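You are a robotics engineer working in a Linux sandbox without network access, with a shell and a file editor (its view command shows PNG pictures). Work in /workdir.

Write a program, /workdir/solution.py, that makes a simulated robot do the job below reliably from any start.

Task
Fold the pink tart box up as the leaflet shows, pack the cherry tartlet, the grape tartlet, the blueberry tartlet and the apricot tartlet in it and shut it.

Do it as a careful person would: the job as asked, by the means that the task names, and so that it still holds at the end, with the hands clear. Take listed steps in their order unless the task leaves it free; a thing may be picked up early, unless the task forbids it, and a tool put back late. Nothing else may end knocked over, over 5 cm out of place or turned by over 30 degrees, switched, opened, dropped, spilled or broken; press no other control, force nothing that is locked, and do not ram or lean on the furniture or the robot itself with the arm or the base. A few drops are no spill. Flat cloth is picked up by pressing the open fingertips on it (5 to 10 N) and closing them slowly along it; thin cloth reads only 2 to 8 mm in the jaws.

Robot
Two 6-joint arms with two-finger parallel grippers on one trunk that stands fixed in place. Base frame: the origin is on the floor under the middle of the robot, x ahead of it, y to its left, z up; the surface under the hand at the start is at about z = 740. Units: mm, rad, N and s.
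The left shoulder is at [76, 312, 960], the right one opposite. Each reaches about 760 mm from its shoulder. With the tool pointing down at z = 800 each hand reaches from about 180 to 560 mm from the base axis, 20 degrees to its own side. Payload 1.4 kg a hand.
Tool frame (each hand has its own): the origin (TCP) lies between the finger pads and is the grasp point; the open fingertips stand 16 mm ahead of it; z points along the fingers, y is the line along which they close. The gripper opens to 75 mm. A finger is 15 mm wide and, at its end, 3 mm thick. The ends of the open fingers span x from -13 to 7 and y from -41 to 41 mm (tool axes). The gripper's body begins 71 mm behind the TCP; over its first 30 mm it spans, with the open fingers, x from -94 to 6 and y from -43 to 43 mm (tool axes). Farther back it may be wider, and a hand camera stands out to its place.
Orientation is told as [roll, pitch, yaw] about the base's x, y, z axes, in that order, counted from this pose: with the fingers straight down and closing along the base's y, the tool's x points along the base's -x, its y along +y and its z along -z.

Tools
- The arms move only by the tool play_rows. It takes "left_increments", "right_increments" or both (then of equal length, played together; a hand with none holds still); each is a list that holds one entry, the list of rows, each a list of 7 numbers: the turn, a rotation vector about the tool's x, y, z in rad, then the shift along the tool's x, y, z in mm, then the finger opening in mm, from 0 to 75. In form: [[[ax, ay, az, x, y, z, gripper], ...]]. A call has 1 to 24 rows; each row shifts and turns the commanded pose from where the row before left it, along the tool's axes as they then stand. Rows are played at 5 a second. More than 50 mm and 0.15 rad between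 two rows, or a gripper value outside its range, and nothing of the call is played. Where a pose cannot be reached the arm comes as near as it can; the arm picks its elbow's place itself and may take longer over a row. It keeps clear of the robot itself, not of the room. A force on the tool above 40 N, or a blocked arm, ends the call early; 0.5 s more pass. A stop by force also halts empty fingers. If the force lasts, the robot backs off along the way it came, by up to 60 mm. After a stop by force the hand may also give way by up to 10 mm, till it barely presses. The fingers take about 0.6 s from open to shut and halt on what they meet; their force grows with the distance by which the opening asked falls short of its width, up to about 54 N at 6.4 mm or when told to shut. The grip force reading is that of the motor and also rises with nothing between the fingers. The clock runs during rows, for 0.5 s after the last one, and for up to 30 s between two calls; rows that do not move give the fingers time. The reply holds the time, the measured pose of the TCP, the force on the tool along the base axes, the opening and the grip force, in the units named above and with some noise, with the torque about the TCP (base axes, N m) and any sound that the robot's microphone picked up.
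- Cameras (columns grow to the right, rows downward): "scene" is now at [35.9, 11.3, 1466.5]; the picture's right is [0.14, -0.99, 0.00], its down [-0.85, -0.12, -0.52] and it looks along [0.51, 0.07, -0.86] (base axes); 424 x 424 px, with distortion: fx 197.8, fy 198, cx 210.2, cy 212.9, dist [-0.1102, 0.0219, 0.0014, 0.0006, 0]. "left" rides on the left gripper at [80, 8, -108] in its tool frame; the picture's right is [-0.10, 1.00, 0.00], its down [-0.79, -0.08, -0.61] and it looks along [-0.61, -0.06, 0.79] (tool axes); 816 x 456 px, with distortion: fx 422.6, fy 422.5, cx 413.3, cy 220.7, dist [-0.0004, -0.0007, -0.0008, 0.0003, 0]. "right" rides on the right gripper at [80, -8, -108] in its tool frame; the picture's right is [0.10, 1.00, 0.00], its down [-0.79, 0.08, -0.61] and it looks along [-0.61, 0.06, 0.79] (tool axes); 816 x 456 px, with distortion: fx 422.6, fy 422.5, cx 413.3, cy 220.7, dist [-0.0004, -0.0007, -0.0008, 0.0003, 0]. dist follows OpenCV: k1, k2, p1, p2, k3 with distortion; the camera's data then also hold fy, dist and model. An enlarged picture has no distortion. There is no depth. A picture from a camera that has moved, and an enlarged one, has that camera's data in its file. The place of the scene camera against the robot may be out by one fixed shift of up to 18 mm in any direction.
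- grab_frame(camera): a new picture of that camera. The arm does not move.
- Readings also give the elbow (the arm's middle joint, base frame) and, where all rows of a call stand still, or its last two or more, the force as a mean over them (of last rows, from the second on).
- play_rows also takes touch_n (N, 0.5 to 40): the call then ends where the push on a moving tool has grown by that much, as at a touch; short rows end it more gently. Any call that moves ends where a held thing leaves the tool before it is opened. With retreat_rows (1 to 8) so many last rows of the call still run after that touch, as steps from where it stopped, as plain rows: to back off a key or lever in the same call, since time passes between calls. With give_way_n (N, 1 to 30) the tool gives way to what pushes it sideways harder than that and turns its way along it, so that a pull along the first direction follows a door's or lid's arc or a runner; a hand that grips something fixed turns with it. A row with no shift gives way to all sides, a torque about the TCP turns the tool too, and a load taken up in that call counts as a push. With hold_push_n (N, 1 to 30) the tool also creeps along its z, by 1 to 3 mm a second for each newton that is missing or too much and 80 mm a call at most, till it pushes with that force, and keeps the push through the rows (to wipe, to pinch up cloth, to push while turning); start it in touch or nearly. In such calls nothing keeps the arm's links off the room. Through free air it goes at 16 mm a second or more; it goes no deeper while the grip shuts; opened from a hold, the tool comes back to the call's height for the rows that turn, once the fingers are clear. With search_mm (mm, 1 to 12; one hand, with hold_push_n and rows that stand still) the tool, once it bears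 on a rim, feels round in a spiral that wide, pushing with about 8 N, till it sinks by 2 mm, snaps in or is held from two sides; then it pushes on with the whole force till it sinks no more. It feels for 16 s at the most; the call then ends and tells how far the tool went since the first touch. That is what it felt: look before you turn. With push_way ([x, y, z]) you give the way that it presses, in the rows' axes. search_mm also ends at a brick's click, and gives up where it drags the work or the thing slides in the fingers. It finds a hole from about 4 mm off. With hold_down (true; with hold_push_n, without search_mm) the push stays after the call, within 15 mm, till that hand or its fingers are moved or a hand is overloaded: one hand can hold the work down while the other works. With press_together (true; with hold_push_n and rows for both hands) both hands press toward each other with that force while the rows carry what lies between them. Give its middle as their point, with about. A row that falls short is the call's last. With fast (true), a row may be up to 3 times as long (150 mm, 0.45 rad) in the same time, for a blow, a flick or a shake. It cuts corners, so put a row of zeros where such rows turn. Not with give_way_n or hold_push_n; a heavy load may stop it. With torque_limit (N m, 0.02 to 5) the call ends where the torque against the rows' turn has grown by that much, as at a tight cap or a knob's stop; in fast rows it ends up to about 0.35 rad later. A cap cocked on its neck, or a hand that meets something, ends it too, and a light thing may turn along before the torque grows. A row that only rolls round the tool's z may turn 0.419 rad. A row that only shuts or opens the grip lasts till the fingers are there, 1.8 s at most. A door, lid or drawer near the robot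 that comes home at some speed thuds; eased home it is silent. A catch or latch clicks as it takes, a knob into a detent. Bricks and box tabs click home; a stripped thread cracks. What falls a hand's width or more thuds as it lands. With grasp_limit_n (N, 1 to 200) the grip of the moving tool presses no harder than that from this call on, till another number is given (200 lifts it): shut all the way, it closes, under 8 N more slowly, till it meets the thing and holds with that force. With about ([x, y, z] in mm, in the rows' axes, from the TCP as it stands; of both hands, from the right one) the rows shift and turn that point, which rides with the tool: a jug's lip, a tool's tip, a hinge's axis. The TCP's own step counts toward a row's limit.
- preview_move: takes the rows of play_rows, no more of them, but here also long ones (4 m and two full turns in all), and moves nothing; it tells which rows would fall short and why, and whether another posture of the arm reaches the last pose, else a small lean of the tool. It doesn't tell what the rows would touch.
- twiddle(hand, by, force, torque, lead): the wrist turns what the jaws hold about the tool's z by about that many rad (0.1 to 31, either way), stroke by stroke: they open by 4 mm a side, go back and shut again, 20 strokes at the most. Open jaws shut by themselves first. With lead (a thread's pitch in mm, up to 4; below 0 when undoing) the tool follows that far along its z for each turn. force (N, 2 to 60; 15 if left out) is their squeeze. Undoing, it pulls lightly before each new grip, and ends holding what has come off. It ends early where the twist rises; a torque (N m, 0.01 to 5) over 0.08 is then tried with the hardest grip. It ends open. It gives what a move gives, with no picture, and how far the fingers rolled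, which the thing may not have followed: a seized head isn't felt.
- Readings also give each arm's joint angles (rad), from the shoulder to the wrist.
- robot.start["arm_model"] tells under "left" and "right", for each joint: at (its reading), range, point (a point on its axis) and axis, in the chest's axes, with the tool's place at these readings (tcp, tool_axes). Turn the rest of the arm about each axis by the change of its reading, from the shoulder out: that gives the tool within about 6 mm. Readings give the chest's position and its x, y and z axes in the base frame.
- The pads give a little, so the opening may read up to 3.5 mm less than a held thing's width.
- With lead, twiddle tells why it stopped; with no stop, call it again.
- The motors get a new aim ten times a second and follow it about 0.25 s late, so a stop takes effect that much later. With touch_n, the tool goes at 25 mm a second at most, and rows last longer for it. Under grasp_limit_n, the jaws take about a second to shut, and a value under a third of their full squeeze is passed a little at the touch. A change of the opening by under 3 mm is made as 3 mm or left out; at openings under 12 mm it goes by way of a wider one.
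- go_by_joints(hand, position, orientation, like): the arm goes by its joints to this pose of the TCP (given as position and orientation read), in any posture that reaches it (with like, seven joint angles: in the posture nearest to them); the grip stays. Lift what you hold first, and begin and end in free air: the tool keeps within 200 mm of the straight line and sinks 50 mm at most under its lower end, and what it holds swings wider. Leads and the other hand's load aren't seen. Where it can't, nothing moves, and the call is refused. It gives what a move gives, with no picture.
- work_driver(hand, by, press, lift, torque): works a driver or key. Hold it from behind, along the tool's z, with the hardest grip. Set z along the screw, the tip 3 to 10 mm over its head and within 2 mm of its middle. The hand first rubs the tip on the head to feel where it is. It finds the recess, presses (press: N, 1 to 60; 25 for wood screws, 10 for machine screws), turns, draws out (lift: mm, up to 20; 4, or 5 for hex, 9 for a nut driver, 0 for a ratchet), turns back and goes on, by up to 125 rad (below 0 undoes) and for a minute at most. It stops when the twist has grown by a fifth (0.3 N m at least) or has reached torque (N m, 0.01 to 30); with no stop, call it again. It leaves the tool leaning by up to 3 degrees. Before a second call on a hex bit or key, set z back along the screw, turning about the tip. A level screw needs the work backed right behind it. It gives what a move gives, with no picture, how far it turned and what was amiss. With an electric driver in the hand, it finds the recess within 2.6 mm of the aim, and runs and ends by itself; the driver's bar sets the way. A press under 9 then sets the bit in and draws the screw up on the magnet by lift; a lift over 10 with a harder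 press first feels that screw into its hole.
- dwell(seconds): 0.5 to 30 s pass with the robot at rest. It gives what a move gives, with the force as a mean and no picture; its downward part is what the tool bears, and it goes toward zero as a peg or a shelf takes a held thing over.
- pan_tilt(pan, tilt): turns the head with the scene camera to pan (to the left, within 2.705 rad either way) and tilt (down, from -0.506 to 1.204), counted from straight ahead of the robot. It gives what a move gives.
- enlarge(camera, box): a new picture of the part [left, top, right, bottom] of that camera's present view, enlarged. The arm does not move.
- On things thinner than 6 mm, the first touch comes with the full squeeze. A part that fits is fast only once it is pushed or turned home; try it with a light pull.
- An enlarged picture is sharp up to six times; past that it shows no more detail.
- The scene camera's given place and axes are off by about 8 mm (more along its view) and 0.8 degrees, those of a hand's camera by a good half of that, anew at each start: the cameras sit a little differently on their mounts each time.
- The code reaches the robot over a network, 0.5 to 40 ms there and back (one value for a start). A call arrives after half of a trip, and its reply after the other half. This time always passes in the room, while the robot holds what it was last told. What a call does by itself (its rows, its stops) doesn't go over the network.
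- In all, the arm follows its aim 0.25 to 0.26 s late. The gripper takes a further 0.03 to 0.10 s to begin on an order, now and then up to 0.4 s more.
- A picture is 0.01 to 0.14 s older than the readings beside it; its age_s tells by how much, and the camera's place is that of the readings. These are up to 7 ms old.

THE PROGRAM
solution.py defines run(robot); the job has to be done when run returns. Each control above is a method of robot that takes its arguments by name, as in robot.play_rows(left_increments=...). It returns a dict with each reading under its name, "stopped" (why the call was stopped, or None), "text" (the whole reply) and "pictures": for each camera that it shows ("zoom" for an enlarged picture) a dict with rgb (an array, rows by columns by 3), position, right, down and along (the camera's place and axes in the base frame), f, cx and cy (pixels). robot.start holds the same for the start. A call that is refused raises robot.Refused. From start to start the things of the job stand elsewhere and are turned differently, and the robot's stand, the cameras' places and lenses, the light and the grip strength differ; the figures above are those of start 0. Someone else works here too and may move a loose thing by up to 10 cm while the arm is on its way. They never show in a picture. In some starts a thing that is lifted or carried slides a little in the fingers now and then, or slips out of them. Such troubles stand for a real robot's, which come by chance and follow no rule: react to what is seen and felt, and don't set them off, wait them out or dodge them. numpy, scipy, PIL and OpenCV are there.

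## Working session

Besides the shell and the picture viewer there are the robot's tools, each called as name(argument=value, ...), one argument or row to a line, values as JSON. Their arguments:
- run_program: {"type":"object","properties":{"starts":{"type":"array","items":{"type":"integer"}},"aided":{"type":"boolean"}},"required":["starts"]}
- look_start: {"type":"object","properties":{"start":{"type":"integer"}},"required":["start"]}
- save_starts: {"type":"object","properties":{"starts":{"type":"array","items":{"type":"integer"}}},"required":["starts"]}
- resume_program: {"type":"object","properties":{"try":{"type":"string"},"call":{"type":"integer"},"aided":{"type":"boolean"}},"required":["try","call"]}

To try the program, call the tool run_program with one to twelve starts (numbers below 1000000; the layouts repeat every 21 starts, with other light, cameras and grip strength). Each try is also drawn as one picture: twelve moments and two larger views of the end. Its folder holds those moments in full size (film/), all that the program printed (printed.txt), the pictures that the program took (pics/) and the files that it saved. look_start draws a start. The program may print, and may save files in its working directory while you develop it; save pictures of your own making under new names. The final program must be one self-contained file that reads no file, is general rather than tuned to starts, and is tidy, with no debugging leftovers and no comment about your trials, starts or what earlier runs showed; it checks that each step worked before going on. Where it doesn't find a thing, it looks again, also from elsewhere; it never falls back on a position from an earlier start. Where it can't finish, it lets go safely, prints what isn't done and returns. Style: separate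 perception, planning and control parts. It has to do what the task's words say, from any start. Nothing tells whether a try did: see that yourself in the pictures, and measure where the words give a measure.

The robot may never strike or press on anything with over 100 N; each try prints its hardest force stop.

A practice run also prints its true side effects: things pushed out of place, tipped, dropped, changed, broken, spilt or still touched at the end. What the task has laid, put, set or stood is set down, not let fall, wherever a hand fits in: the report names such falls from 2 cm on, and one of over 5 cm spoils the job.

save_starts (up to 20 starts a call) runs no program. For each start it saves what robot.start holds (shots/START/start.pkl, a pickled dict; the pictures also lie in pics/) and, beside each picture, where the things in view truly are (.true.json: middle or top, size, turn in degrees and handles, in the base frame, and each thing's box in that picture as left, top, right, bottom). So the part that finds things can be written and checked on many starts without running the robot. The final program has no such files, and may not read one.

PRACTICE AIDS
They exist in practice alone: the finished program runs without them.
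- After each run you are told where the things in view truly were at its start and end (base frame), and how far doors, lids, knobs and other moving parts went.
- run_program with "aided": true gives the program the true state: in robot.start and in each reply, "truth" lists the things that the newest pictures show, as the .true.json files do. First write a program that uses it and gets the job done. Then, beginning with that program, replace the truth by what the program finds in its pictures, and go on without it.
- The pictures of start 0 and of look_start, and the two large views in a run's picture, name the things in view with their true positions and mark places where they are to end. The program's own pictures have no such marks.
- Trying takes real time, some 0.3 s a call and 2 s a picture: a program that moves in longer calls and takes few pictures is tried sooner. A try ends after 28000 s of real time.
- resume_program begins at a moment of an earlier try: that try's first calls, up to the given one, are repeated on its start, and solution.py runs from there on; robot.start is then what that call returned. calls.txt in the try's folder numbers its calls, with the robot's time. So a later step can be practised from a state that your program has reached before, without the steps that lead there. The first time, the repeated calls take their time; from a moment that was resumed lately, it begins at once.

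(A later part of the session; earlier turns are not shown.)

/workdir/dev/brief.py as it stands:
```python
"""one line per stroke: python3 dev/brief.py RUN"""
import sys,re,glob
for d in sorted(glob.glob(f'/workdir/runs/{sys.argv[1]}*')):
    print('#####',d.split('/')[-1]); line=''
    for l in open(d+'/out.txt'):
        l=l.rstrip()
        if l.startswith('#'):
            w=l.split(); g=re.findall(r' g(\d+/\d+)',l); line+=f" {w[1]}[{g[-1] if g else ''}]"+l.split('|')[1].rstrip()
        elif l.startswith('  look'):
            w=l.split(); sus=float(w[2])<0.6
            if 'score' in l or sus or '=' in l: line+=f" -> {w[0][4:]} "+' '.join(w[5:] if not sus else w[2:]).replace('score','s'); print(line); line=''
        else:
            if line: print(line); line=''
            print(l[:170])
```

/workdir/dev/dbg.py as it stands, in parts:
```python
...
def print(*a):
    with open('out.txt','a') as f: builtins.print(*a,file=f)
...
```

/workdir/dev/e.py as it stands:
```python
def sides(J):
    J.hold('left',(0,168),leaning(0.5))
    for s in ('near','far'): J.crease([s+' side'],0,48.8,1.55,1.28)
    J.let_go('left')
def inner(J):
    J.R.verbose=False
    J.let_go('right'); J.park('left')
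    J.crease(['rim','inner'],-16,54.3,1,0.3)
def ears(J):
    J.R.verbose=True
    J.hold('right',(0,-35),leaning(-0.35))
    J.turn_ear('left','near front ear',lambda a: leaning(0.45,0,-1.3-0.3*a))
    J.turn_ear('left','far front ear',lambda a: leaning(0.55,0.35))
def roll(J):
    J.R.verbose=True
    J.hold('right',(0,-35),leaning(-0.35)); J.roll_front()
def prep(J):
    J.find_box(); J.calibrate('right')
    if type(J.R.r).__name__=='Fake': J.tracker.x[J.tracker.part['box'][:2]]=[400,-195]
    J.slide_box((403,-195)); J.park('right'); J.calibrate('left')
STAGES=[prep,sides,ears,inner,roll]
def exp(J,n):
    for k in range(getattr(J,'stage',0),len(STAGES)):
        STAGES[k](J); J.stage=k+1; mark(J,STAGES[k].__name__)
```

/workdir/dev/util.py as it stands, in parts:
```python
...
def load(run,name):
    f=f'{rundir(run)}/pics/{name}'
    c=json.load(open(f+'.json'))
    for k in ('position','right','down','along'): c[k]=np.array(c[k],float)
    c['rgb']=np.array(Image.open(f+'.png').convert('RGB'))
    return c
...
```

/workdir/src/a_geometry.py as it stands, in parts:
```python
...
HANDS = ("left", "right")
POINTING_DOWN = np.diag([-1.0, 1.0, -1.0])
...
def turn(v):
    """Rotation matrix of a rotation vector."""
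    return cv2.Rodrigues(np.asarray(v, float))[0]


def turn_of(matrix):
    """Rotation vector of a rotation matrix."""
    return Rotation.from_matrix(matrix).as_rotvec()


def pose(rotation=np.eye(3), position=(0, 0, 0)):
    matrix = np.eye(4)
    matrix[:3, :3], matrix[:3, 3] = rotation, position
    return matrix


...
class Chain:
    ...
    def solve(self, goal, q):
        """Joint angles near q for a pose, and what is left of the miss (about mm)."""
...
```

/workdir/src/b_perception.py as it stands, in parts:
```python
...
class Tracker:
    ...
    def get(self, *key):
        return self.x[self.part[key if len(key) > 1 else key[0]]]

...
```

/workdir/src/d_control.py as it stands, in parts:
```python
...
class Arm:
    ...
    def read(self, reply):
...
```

```bash
cd /workdir && python3 dev/brief.py 034 | cut -c1-200 | grep -v "turn_ear\|roll_front"; grep -h "turn_ear" runs/034_start12/out.txt | cut -c1-100; grep -h "roll_front" runs/034*/out.txt
```

```text
##### 034_start12
== CP 31 t=48 prep | (396,-183,2)y-1
 prise[56/16] NS=1 prise[48/5] NS=45 leave[75/0] (397,-183,2)y0 NS=15 -> #42 NS=15/15 s
 lift[47/4] (398,-183,1)y0 NS=58 leave[75/0] (399,-183,2)y0 NS=30 -> #47 NS=30/30 s
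 lift[54/5] (398,-183,1)y0 NS=79 leave[75/0] (398,-183,2)y0 NS=37 -> #52 NS=37/37 s
 lift[50/4] (399,-183,1)y0 NS=90 leave[75/0] (399,-183,2)y0 NS=43 -> #57 NS=43/43 s
 lift[40/0] NS=112 leave[75/0] (399,-183,2)y0 NS=56 -> #62 NS=55/56 s
 flatten[24/4] NS=136 NFE=-4 NBE=-4 flatten[75/0] (399,-183,2)y0 NS=79 NFE=-1 NBE=-1 -> #68 NS=79/79 s
 prise[45/16] (399,-184,1)y0 FS=42 leave[75/0] (399,-184,2)y0 FS=12 -> #77 FS=12/12 s
 lift[51/5] FS=66 leave[75/0] (399,-184,2)y0 FS=30 -> #82 FS=30/30 s
 lift[46/5] FS=77 leave[75/0] (399,-184,2)y0 FS=36 -> #87 FS=35/36 s
 lift[45/6] FS=84 leave[75/0] (398,-184,2)y0 FS=40 -> #92 FS=40/40 s
 lift[42/0] FS=96 leave[75/0] (398,-184,2)y0 FS=47 -> #97 FS=46/47 s
 lift[33/0] FS=118 leave[75/0] (398,-184,2)y0 FS=58 -> #102 FS=58/58 s
 flatten[24/5] FS=135 FFE=-2 FBE=-2 flatten[75/0] (398,-184,2)y0 FS=78 -> #108 FS=78/78 s
== CP 109 t=209 sides | (398,-183,2)y0 NS=79 FS=78 FFE=-1 FBE=-1
 -> #141 0.41 14 err(4,-2,0)
== CP 154 t=262 ears | (399,-183,1)y0 NS=78 FS=70 NFE=67 FFE=63 FBE=-1
 prise[46/0] (408,-193,2)y-3 NS=79 FS=80 NFE=64 FFE=59 leave[75/0] (404,-196,2)y-2 NS=77 FS=78 NFE=66 FFE=50 -> #164 rim=-0/-0 inner=-0/0 s
 prise[48/0] (404,-193,2)y-2 rim=3 -> #170 rim=3/3 inner=-0/-1 s
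 prise[43/0] rim=4 -> #176 rim=5/4 inner=-0/0 s
 prise[47/8] (404,-200,2)y-2 rim=22 inner=27 leave[75/0] (403,-210,2)y-2 rim=4 inner=7 -> #182 rim=5/4 inner=7/7 s
 lift[55/4] rim=29 inner=36 leave[75/0] (402,-215,2)y-2 rim=8 inner=12 -> #187 rim=8/8 inner=12/12 s
== CP 187 t=327 inner | (402,-215,2)y-2 NS=77 FS=78 NFE=66 FFE=50 FBE=-1 rim=8 inner=12
 hold[0/37] (402,-215,1)y-2 -> #191 0.50 45 err(4,-0,-0)
== CP 207 t=354 roll | (403,-215,1)y-2 NS=72 FS=72 NFE=132 FFE=131 FBE=-1 front=100 rim=40 inner=29
END 207 354.3 (403,-215,1)y-2 NS=72 FS=72 NFE=132 FFE=131 FBE=-1 front=100 rim=40 inner=29
##### 034_start3
== CP 24 t=38 prep | (410,-191,2)y0
 prise[45/16] NS=42 leave[75/0] (410,-192,2)y0 NS=13 -> #34 NS=13/13 s
 lift[57/3] NS=65 leave[75/0] (410,-192,2)y0 NS=30 -> #39 NS=29/30 s
 lift[52/4] NS=76 leave[75/0] (410,-192,2)y0 NS=36 -> #44 NS=35/36 s
 lift[44/4] NS=72 leave[75/0] (410,-192,2)y0 NS=40 -> #49 NS=40/40 s
 lift[43/0] NS=104 leave[75/0] (410,-192,2)y0 NS=50 -> #54 NS=50/50 s
 lift[41/0] NS=115 leave[75/0] (410,-192,2)y0 NS=43 -> #59 NS=43/43 s
 lift[40/0] NS=112 leave[75/0] (410,-192,2)y0 NS=58 -> #64 NS=58/58 s
 flatten[24/3] NS=135 NFE=-1 NBE=-1 flatten[75/0] (410,-192,2)y0 NS=78 -> #70 NS=78/78 s
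 prise[44/16] (410,-192,1)y0 FS=41 leave[74/0] (410,-192,2)y0 FS=16 -> #79 FS=16/16 s
 lift[27/0] (405,-192,2)y-1 FS=32
far side: a move was cut short (stopped in row 9 (right hand): the arm was blocked (hand on something outside); the commanded pose is now the measured one)
 -> #85 FS=33/32 s
 lift[30/6] (402,-192,1)y-2 FS=78
far side: a move was cut short (stopped in row 9 (right hand): the arm was blocked (hand on something outside); the commanded pose is now the measured one)
 get_clear[50/0] (401,-192,2)y-2 FS=41 -> #91 FS=42/41 s
 lift[41/0] (401,-191,1)y-2 FS=101 leave[75/0] (394,-191,2)y-3 FS=50 -> #96 FS=49/50 s
 lift[33/0] (395,-192,1)y-3 FS=120 leave[75/0] (388,-191,2)y-3 FS=60 -> #101 0.57 61 err(-1,-5,-0) FS=60/60 s
 flatten[24/4] (378,-190,1)y-3 FS=124 flatten[75/0] (377,-189,2)y-3 FS=71 -> #107 FS=71/71 s
 flatten[27/3] (372,-189,1)y-2 FS=135 FFE=-2 FBE=-2 flatten[75/0] (366,-188,2)y-2 FS=79 FFE=-1 FBE=-1 -> #113 0.57 34 err(-2,-4,-1) FS=79/79 s
== CP 114 t=230 sides | (366,-188,2)y-2 NS=78 FS=79 NFE=-1 FFE=-1 FBE=-1
END 168 287.8 (366,-188,1)y-2 NS=78 FS=79 NFE=-1 FFE=-1 NBE=-1 FBE=-1
#114 turn_ear l[-110 125 27] e[-0 1 -1] F[0 -0 2] g0/42 | 
#115 turn_ear l[-99 122 31] e[2 -1 1] F[-4 4 2] g0/42 | NFE=5 
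#116 turn_ear l[-91 123 33] e[-2 -2 1] F[-5 4 1] g0/42 | NS=86 NFE=8 
#117 turn_ear l[-81 124 33] e[-4 -1 -1] F[-5 3 -0] g0/42 | NS=93 NFE=13 
#118 turn_ear l[-74 124 33] e[-9 4 -3] F[-7 5 1] g0/42 | NS=96 NFE=19 
#119 turn_ear l[-71 125 33] e[-16 12 -4] F[-8 8 2] g0/42 | (398,-183,2)y0 NS=96 
#120 turn_ear l[-68 120 32] e[-19 18 -6] F[-9 9 2] g0/42 | (398,-183,2)y0t1 NS=101 front=-2 rim=2 
#121 turn_ear l[-72 107 29] e[-27 18 -10] F[-11 11 4] g0/42 | (398,-183,2)y0 NS=100 
#122 turn_ear l[-72 107 29] e[-27 29 -10] F[-11 13 4] g0/42 | (398,-184,2)y0 
#123 turn_ear l[-75 101 27] e[-27 34 -12] F[-10 13 5] g0/42 | (399,-184,2)y0 
#124 turn_ear l[-55 111 84] e[1 -5 2] F[-0 -0 -3] g0/42 | (399,-184,1)y0 NS=79 NFE=7 front=0 rim=-0 
#127 turn_ear l[-105 127 28] e[0 1 -0] F[-1 -0 3] g0/42 | 
#128 turn_ear l[-91 124 32] e[5 -1 1] F[-5 3 2] g0/42 | NFE=11 
#129 turn_ear l[-90 124 33] e[-4 -2 -0] F[-4 4 1] g0/42 | NFE=12 
#130 turn_ear l[-77 124 34] e[-3 -0 -1] F[-5 5 1] g0/42 | NS=90 NFE=19 
#131 turn_ear l[-67 121 35] e[-4 2 -2] F[-6 4 0] g0/42 | NS=91 NFE=33 
#132 turn_ear l[-56 110 38] e[-2 -0 1] F[-5 6 0] g0/42 | NS=90 NFE=60 
#133 turn_ear l[-47 99 41] e[1 -2 2] F[-4 6 -0] g0/42 | NFE=84 
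#134 turn_ear l[-38 83 43] e[7 -5 5] F[-4 5 1] g0/43 | NS=82 NFE=104 
#135 turn_ear l[-41 73 43] e[5 -4 4] F[-4 5 2] g0/42 | NFE=117 
#136 turn_ear l[-48 63 42] e[-0 -4 3] F[-3 5 2] g0/42 | NS=80 NFE=134 
#137 turn_ear l[-51 113 84] e[5 -2 2] F[-1 -1 -2] g0/42 | NS=78 NFE=67 
#142 turn_ear l[111 125 27] e[0 2 -1] F[-0 1 2] g0/42 | 
#143 turn_ear l[99 129 18] e[-2 5 -12] F[7 -3 -4] g0/42 | FFE=3 
#144 turn_ear l[89 125 35] e[2 -0 3] F[7 -2 -2] g0/41 | FFE=13 
#145 turn_ear l[74 122 37] e[1 -0 2] F[7 -3 -3] g0/43 | FS=86 FFE=24 
#146 turn_ear l[59 112 38] e[-1 -2 1] F[6 -2 -2] g0/42 | FFE=48 
#147 turn_ear l[53 102 39] e[1 -2 1] F[6 -2 -2] g0/42 | FFE=65 
#148 turn_ear l[50 89 46] e[3 -4 7] F[-6 4 0] g0/42 | FS=81 FFE=86 
#149 turn_ear l[51 79 45] e[4 -2 7] F[-5 5 1] g0/42 | FS=79 FFE=100 
#150 turn_ear l[50 70 40] e[1 -1 2] F[-5 6 1] g0/42 | FS=76 FFE=113 
#151 turn_ear l[55 63 39] e[3 0 1] F[-6 6 1] g0/42 | FS=70 FFE=125 
#152 turn_ear l[61 107 86] e[8 0 3] F[0 0 -3] g0/43 | FFE=63 
#192 roll_front l[1 206 4] e[1 0 1] F[-0 -0 2] g0/42 | 
#193 roll_front l[3 182 5] e[3 0 2] F[-4 4 2] g0/42 | 
#194 roll_front l[3 182 11] e[3 6 -5] F[6 1 -1] g6/0 | rim=12 inner=16 
#195 roll_front l[5 156 47][5 166 41] e[5 -3 3] F[7 1 -2] g12/0 | (402,-215,1)y-2 front=13 rim=23 inner=29 
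#196 roll_front l[3 145 59][3 159 49] e[3 3 -1] F[6 0 -2] g18/0 | FS=74 FFE=52 front=23 rim=25 inner=30 
#197 roll_front l[-3 121 73][-3 140 57] e[-3 -4 2] F[5 -0 -1] g24/0 | NS=73 FS=69 NFE=70 FFE=66 front=43 rim=26 
#198 roll_front l[-10 104 74][-10 127 54] e[-10 -2 -1] F[3 0 1] g30/0 | NS=71 NFE=79 FFE=78 front=63 rim=21 inner=24 
#199 roll_front l[-8 84 74][-8 110 49] e[-8 -4 -1] F[-4 4 4] g36/0 | NFE=86 FFE=85 front=80 
#200 roll_front l[-6 72 71][-5 99 42] e[-5 -3 3] F[-4 4 7] g39/1 | NFE=98 FFE=99 front=91 
#201 roll_front l[-3 63 65][-3 92 34] e[-3 -4 5] F[-7 7 9] g43/1 | FS=72 NFE=113 FFE=112 front=97 rim=28 inner=29 
#202 roll_front l[-4 58 61][-4 90 38] e[-4 -3 9] F[-6 9 12] g40/1 | NFE=123 FFE=125 front=99 rim=34 
#203 roll_front l[-3 59 60][-3 91 45] e[-3 -0 16] F[-9 11 16] g36/0 | NFE=130 FFE=127 front=100 rim=35 
#204 roll_front l[-5 57 59][-4 87 53] e[-5 -3 23] F[-9 12 22] g31/0 | FFE=128 rim=37 
#205 roll_front l[-5 56 59][-4 81 59] e[-4 -8 30] F[-9 8 21] g25/0 | FFE=130 rim=38 
#206 roll_front l[-3 57 60][-3 76 59] e[-3 -14 35] F[-6 -1 20] g19/0 | NFE=131 
#207 roll_front l[-3 57 60][-3 67 59] e[-3 -21 37] F[-5 -3 19] g10/0 | (403,-215,1)y-2 NS=72 FFE=131 rim=40 
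```

```bash
cd /workdir && cat dev/blk.py | head -30; python3 - <<'E'
import pickle,numpy as np,glob,sys
exec(open('/workdir/dev/marg.py').read())
import re
rows=[]
for d in sorted(glob.glob('runs/03[014]*')+glob.glob('runs/02[89]*')):
    l=pickle.load(open(d+'/log.pkl','rb')); cmd={}
    def P(r,h): return pose(Rotation.from_euler('xyz',r[h+'_orientation']).as_matrix()@POINTING_DOWN,r[h+'_position'])
    for i,(n,k,r) in enumerate(l):
        if n=='go_by_joints': cmd[k['hand']]=pose(Rotation.from_euler('xyz',k['orientation']).as_matrix()@POINTING_DOWN,k['position'])
        if n=='play_rows':
            st=r['stopped']; last=int(re.search(r'\d+',st).group()) if st else 99
            for h in HANDS:
                for row in (k.get(h+'_increments') or [[]])[0][:last]: cmd[h]=cmd[h]@pose(turn(row[:3]),row[3:6])
            h='right'
            if k.get('right_increments'):
                e=np.linalg.inv(P(r,h))@cmd[h]; ch=M.arms[h].chain; q=np.delete(r[h+'_joint angles'],2); qc=ch.solve(cmd[h],q)[0]
                rows.append((np.linalg.norm(e[:3,3]),np.linalg.norm(turn_of(e[:3,:3])),qc-q,d[5:],i+1,(st or '')[:70][-38:]))
            if st:
                for h in HANDS: cmd[h]=P(r,h)
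rows.sort(key=lambda t:-t[0])
for t in rows[:14]+[t for t in rows[14:] if t[5]]: print('%.0f %.2f'%t[:2],t[2],*t[3:])
E
```

```text
import sys,pickle,numpy as np,runpy
from scipy.spatial.transform import Rotation as Ro
np.set_printoptions(precision=2,suppress=True)
G=runpy.run_path('src/a_geometry.py'); D=np.diag([-1.,1,-1])
def P(p,o):
    T=np.eye(4); T[:3,:3]=Ro.from_euler('xyz',o).as_matrix()@D; T[:3,3]=p; return T
st=pickle.load(open('shots/3/start.pkl','rb')); C={h:G['Chain'](st,h) for h in ('left','right')}
rows=[]
for run in sys.argv[1:]:
    L=pickle.load(open(f'runs/{run}/log.pkl','rb')); cmd={}; prev={}
    for i,(n,k,e) in enumerate(L):
        if n=='go_by_joints': cmd[k['hand']]=P(k['position'],k['orientation'])
        if n=='play_rows':
            for h in ('left','right'):
                if k.get(h+'_increments'):
                    for r in k[h+'_increments'][0]:
                        T=np.eye(4); T[:3,:3]=Ro.from_rotvec(r[:3]).as_matrix(); T[:3,3]=r[3:6]; cmd[h]=cmd[h]@T
                    q=np.delete(e[h+'_joint angles'],2); qc=C[h].solve(cmd[h],q)[0]
                    rows.append((np.abs(qc-q).max(),run,i+1,np.round(qc-q,2),'STOP' if e['stopped'] else ''))
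rows.sort(key=lambda r:-r[0])
for r in rows[:22]: print(*r[1:])
127 0.42 [ 0.02  0.09  0.07  0.26 -0.11  0.06] 034_start3 87 he arm was blocked (hand on something 
125 0.39 [ 0.    0.12  0.06  0.19  0.17 -0.08] 028_start10 40 
124 0.38 [-0.01  0.12  0.06  0.18 -0.16  0.07] 028_start10 68 
123 0.57 [-0.05  0.12 -0.09  0.49 -0.25  0.05] 028_start10 69 he force on the tool passed its limit 
120 0.38 [ 0.    0.11  0.05  0.19  0.16 -0.08] 028_start10 39 
119 0.37 [-0.    0.12  0.05  0.19 -0.14  0.07] 028_start10 67 
117 0.36 [ 0.    0.12  0.06  0.17  0.14 -0.08] 028_start10 38 
115 0.36 [ 0.01  0.08  0.07  0.21 -0.06  0.05] 031_start3 78 he arm was blocked (hand on something 
115 0.38 [ 0.01  0.08  0.05  0.25 -0.06  0.04] 031_start3 85 he arm was blocked (hand on something 
115 0.36 [-0.    0.11  0.05  0.18 -0.13  0.06] 028_start10 66 
114 0.36 [ 0.02  0.1   0.06  0.2  -0.1   0.05] 034_start12 94 
114 0.37 [-0.    0.11  0.05  0.19 -0.16  0.07] 028_start3 68 
113 0.37 [ 0.02  0.08  0.06  0.22 -0.1   0.05] 034_start12 89 
112 0.36 [ 0.01  0.07  0.07  0.22 -0.07  0.04] 029_start3 82 he arm was blocked (hand on something 
111 0.35 [ 0.01  0.08  0.06  0.21 -0.07  0.05] 029_start8 89 he arm was blocked (hand on something 
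109 0.36 [ 0.02  0.06  0.06  0.23 -0.09  0.05] 034_start3 81 he arm was blocked (hand on something 
109 0.34 [-0.01  0.1   0.05  0.19  0.08 -0.07] 028_start3 37 he held thing left the tool; the comma
94 0.30 [ 0.01  0.07  0.05  0.18 -0.06  0.04] 031_start3 96 he force on the tool passed its limit 
71 0.07 [ 0.03  0.01  0.21 -0.17 -0.01  0.08] 029_start8 106 he force on the tool passed its limit 
65 0.10 [ 0.05 -0.05  0.37 -0.41  0.02  0.07] 029_start8 112 he force on the tool passed its limit 
62 0.18 [-0.    0.06  0.02 -0.24  0.06  0.04] 030_start3 41 he force on the tool passed its limit 
```

```bash
cd /workdir && ls && wc -l src/*.py dev/*.py && cat mk.sh && cat src/a_geometry.py
```

```text
bak
dev
mk.sh
pics
runs
shots
solution.py
src
start0
tmp
   222 src/a_geometry.py
   468 src/b_perception.py
   185 src/c_planning.py
   230 src/d_control.py
   209 src/e_job.py
    26 dev/an1.py
    39 dev/an2.py
    21 dev/blk.py
    14 dev/brief.py
   105 dev/dbg.py
    43 dev/dry.py
    24 dev/e.py
    60 dev/fing.py
    68 dev/flat.py
    44 dev/kin.py
    75 dev/lib0.py
    24 dev/marg.py
    22 dev/mont.py
    23 dev/pin.py
    14 dev/reach.py
    25 dev/util.py
  1941 total
#!/bin/bash
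cd /workdir; cat src/[a-z]_*.py dev/dbg.py dev/e.py > solution.py; python3 solution.py; date
"""Fold the pink tart box, pack the four tartlets in it and shut it.

Units are mm, rad, N and s.  Box axes: x across the box (away from the robot), y towards its
front wall, z up from the table.  Panels are described as they lie in the flat blank.
"""
import contextlib
import re

import cv2
import numpy as np
from scipy.ndimage import map_coordinates
from scipy.spatial.transform import Rotation

# ======================================================================================
# Geometry
# ======================================================================================

TABLE = 740.0
EX, EY, EZ = np.eye(3)
HANDS = ("left", "right")
POINTING_DOWN = np.diag([-1.0, 1.0, -1.0])


class Failed(Exception):
    """A step could not be done."""


def vec(*values):
    return np.array(values, float)


def unit(v):
    v = np.asarray(v, float)
    return v / np.maximum(np.linalg.norm(v, axis=-1, keepdims=True), 1e-12)


def cross(a, b):
    return a[..., [1, 2, 0]] * b[..., [2, 0, 1]] - a[..., [2, 0, 1]] * b[..., [1, 2, 0]]


def turn(v):
    """Rotation matrix of a rotation vector."""
    return cv2.Rodrigues(np.asarray(v, float))[0]


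def turn_of(matrix):
    """Rotation vector of a rotation matrix."""
    return Rotation.from_matrix(matrix).as_rotvec()


def pose(rotation=np.eye(3), position=(0, 0, 0)):
    matrix = np.eye(4)
    matrix[:3, :3], matrix[:3, 3] = rotation, position
    return matrix


def turn_about(point, v):
    rotation = turn(v)
    return pose(rotation, point - rotation @ point)


def apply(matrix, points):
    return np.asarray(points, float) @ matrix[:3, :3].T + matrix[:3, 3]


def axes(z, x):
    """Rotation with the given z axis and its x axis as near to x as can be."""
    z = unit(z)
    x = unit(np.asarray(x, float) - z * np.dot(x, z))
    return np.stack([x, cross(z, x), z], 1)


def blend(a, b, share):
    """The pose that lies that share of the way from a to b."""
    rotation = a[:3, :3] @ turn(share * turn_of(a[:3, :3].T @ b[:3, :3]))
    return pose(rotation, a[:3, 3] + share * (b[:3, 3] - a[:3, 3]))


def hinge_twist(point, axis):
    """Motion (shift of the origin, turn) made by a unit turn about an axis through a point."""
    return np.concatenate([cross(point, axis), axis], -1)


def rigid_twists(point, frame=np.eye(3)):
    """Six twists: shifts along the frame's axes, then turns about them through the point."""
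    return np.vstack([np.hstack([frame.T, np.zeros((3, 3))]), hinge_twist(point[None], frame.T)])


# ======================================================================================
# The box
# ======================================================================================

CARD = 3.0
HALF_WIDTH, HALF_LENGTH, HEIGHT = 81.5, 86.5, 49.0


class Panel:
    """One stiff piece of the blank.  Its outline starts and ends on the crease it hangs from."""

    def __init__(self, name, parent, pivot, axis, outline, creases=()):
        self.name, self.parent = name, parent
        self.pivot, self.axis = vec(*pivot, CARD / 2), vec(*axis, 0)
        self.outline = np.array(outline, float)
        self.cuts = [(a, b) for i, (a, b) in enumerate(zip(self.outline, self.outline[1:])) if i not in creases]
        hull = cv2.convexHull(self.outline.astype(np.float32))[:, 0].astype(float)
        self.middle = hull.mean(0)
        normals = unit(np.roll(hull, -1, 0) - hull)[:, ::-1] * [1, -1]
        self.normals = normals * np.sign(((hull - self.middle) * normals).sum(1))[:, None]
        self.limits = (hull * self.normals).sum(1)

    def outside(self, points):
        """How far points of the blank's plane lie outside the panel (below 0 within it)."""
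        return (points[..., :2] @ self.normals.T - self.limits).max(-1)


def make_panels():
    def mirrored(half):
        return half + [(-x, y) for x, y in half[::-1]]

    panels = [
        Panel("base", None, (0, 0), (0, 0), mirrored([(81.5, -86.5), (81.5, 86.5)]), range(3)),
        Panel("front", "base", (0, 86.5), (1, 0), mirrored([(81.5, 86.5), (82.9, 92), (82.9, 136.8)]), [0, 2, 4]),
        Panel("rim", "front", (0, 135.5), (1, 0), mirrored([(78.3, 135.5), (78.3, 142.5)]), range(3)),
        Panel("inner", "rim", (0, 142.5), (1, 0),
              mirrored([(78.3, 142.5), (75.8, 189.8), (62, 189.8), (60.5, 192.7), (29, 192.7), (27.5, 189.8)])),
        Panel("back", "base", (0, -86.5), (-1, 0), mirrored([(81.7, -86.5), (81.7, -135.5)]), [1]),
        Panel("lid", "back", (0, -135.5), (-1, 0), mirrored([(77.7, -135.5), (77.7, -298.5)]), range(3)),
        Panel("flap", "lid", (0, -298.5), (-1, 0), mirrored([(72, -298.5), (61, -340)]))]
    for side, s in (("far", 1), ("near", -1)):
        def placed(points):
            return [(s * x, y) for x, y in points]

        panels += [
            Panel(f"{side} side", "base", (s * 81.5, 0), (0, -s),
                  placed([(81.5, 84), (130.3, 84), (130.3, -84), (81.5, -84)]), [0, 2]),
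            Panel(f"{side} front ear", f"{side} side", (0, 83.5), (1, 0),
                  placed([(84.6, 83.5), (84.6, 143.6), (118, 143.6), (128.4, 123.6), (128.4, 83.5)])),
            Panel(f"{side} back ear", f"{side} side", (0, -83.5), (-1, 0),
                  placed([(85, -83.5), (85, -139.4), (119, -139.4), (128.7, -119.5), (128.7, -83.5)])),
            Panel(f"{side} wing", "lid", (s * 77, 0), (0, -s),
                  placed([(77.7, -142), (85, -144), (93, -150.5), (101, -159), (109, -171), (118.3, -186.5),
                          (118.3, -276.3), (77.7, -291.5)]))]
    return {panel.name: panel for panel in panels}


PANELS = make_panels()
HINGES = [name for name in PANELS if name != "base"]
SLOTS = [np.array([(s * 26.3, 78), (s * 63.2, 78), (s * 63.2, 82.7), (s * 26.3, 82.7), (s * 26.3, 78)]) for s in (1, -1)]


def lineage(name):
    """The hinges that move a panel."""
    return [] if name == "base" else lineage(PANELS[name].parent) + [name]


def fold(base, angles):
    """For each panel the pose that takes it from the flat blank to where it is."""
    poses = {"base": base}
    for name in HINGES:
        panel = PANELS[name]
        poses[name] = poses[panel.parent] @ turn_about(panel.pivot, panel.axis * angles.get(name, 0.0))
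    return poses


# ======================================================================================
# The arms
# ======================================================================================

TIP = vec(3, 0, 15)


class Chain:
    """Kinematics of one arm.  Poses are those of the TCP."""

    USED = [0, 1, 3, 4, 5, 6]

    def __init__(self, start, hand):
        model = start["arm_model"][hand]
        chest = vec(*start["chest position"])
        self.zero = vec(*model["at"])[self.USED]
        self.low, self.high = np.array(model["range"])[self.USED].T
        self.points = np.array(model["point"])[self.USED] + chest
        self.axes = unit(np.array(model["axis"])[self.USED])
        self.tool = pose(axes(model["tool_axes"][2], model["tool_axes"][0]), model["tcp"] + chest)

    def links(self, q):
        """The tool's pose, and a point and the direction of each joint's axis."""
        moved, points, directions = np.eye(4), np.empty((6, 3)), np.empty((6, 3))
        for j in range(6):
            points[j], directions[j] = apply(moved, self.points[j]), moved[:3, :3] @ self.axes[j]
            moved = moved @ turn_about(self.points[j], self.axes[j] * (q[j] - self.zero[j]))
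        return moved @ self.tool, points, directions

    def forward(self, q):
        return self.links(q)[0]

    def solve(self, goal, q):
        """Joint angles near q for a pose, and what is left of the miss (about mm)."""
        q = np.array(q, float)
        for _ in range(40):
            tool, points, directions = self.links(q)
            miss = np.r_[(goal[:3, 3] - tool[:3, 3]) / 200, turn_of(goal[:3, :3] @ tool[:3, :3].T)]
            if np.abs(miss).max() < 5e-5:
                break
            jacobian = np.vstack([cross(directions, tool[:3, 3] - points).T / 200, directions.T])
            step = np.linalg.solve(jacobian.T @ jacobian + 1e-4 * np.eye(6), jacobian.T @ miss)
            q = q + step * min(1.0, 0.4 / np.abs(step).max())
        return q, 200 * np.linalg.norm(miss)

    def guess(self, goal):
        """A posture from which solve finds the usual, elbow-up solution."""
        dx, dy = goal[:2, 3] - self.points[0, :2]
        return vec(np.arctan2(dy, dx) * self.axes[0, 2], 0.8, 1.3, 0.6, 1.57, 0.0)

    def margin(self, q):
        """How far the nearest joint is from its end."""
        return min((q - self.low).min(), (self.high - q).min())

    def torques(self, q, force, point=TIP, moment=(0, 0, 0)):
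        """Joint torques (N m) that make a point of the tool push with a force, and twist with a moment."""
        tool, points, directions = self.links(q)
        return cross(directions, apply(tool, point) - points) @ force / 1000 + directions @ moment
```

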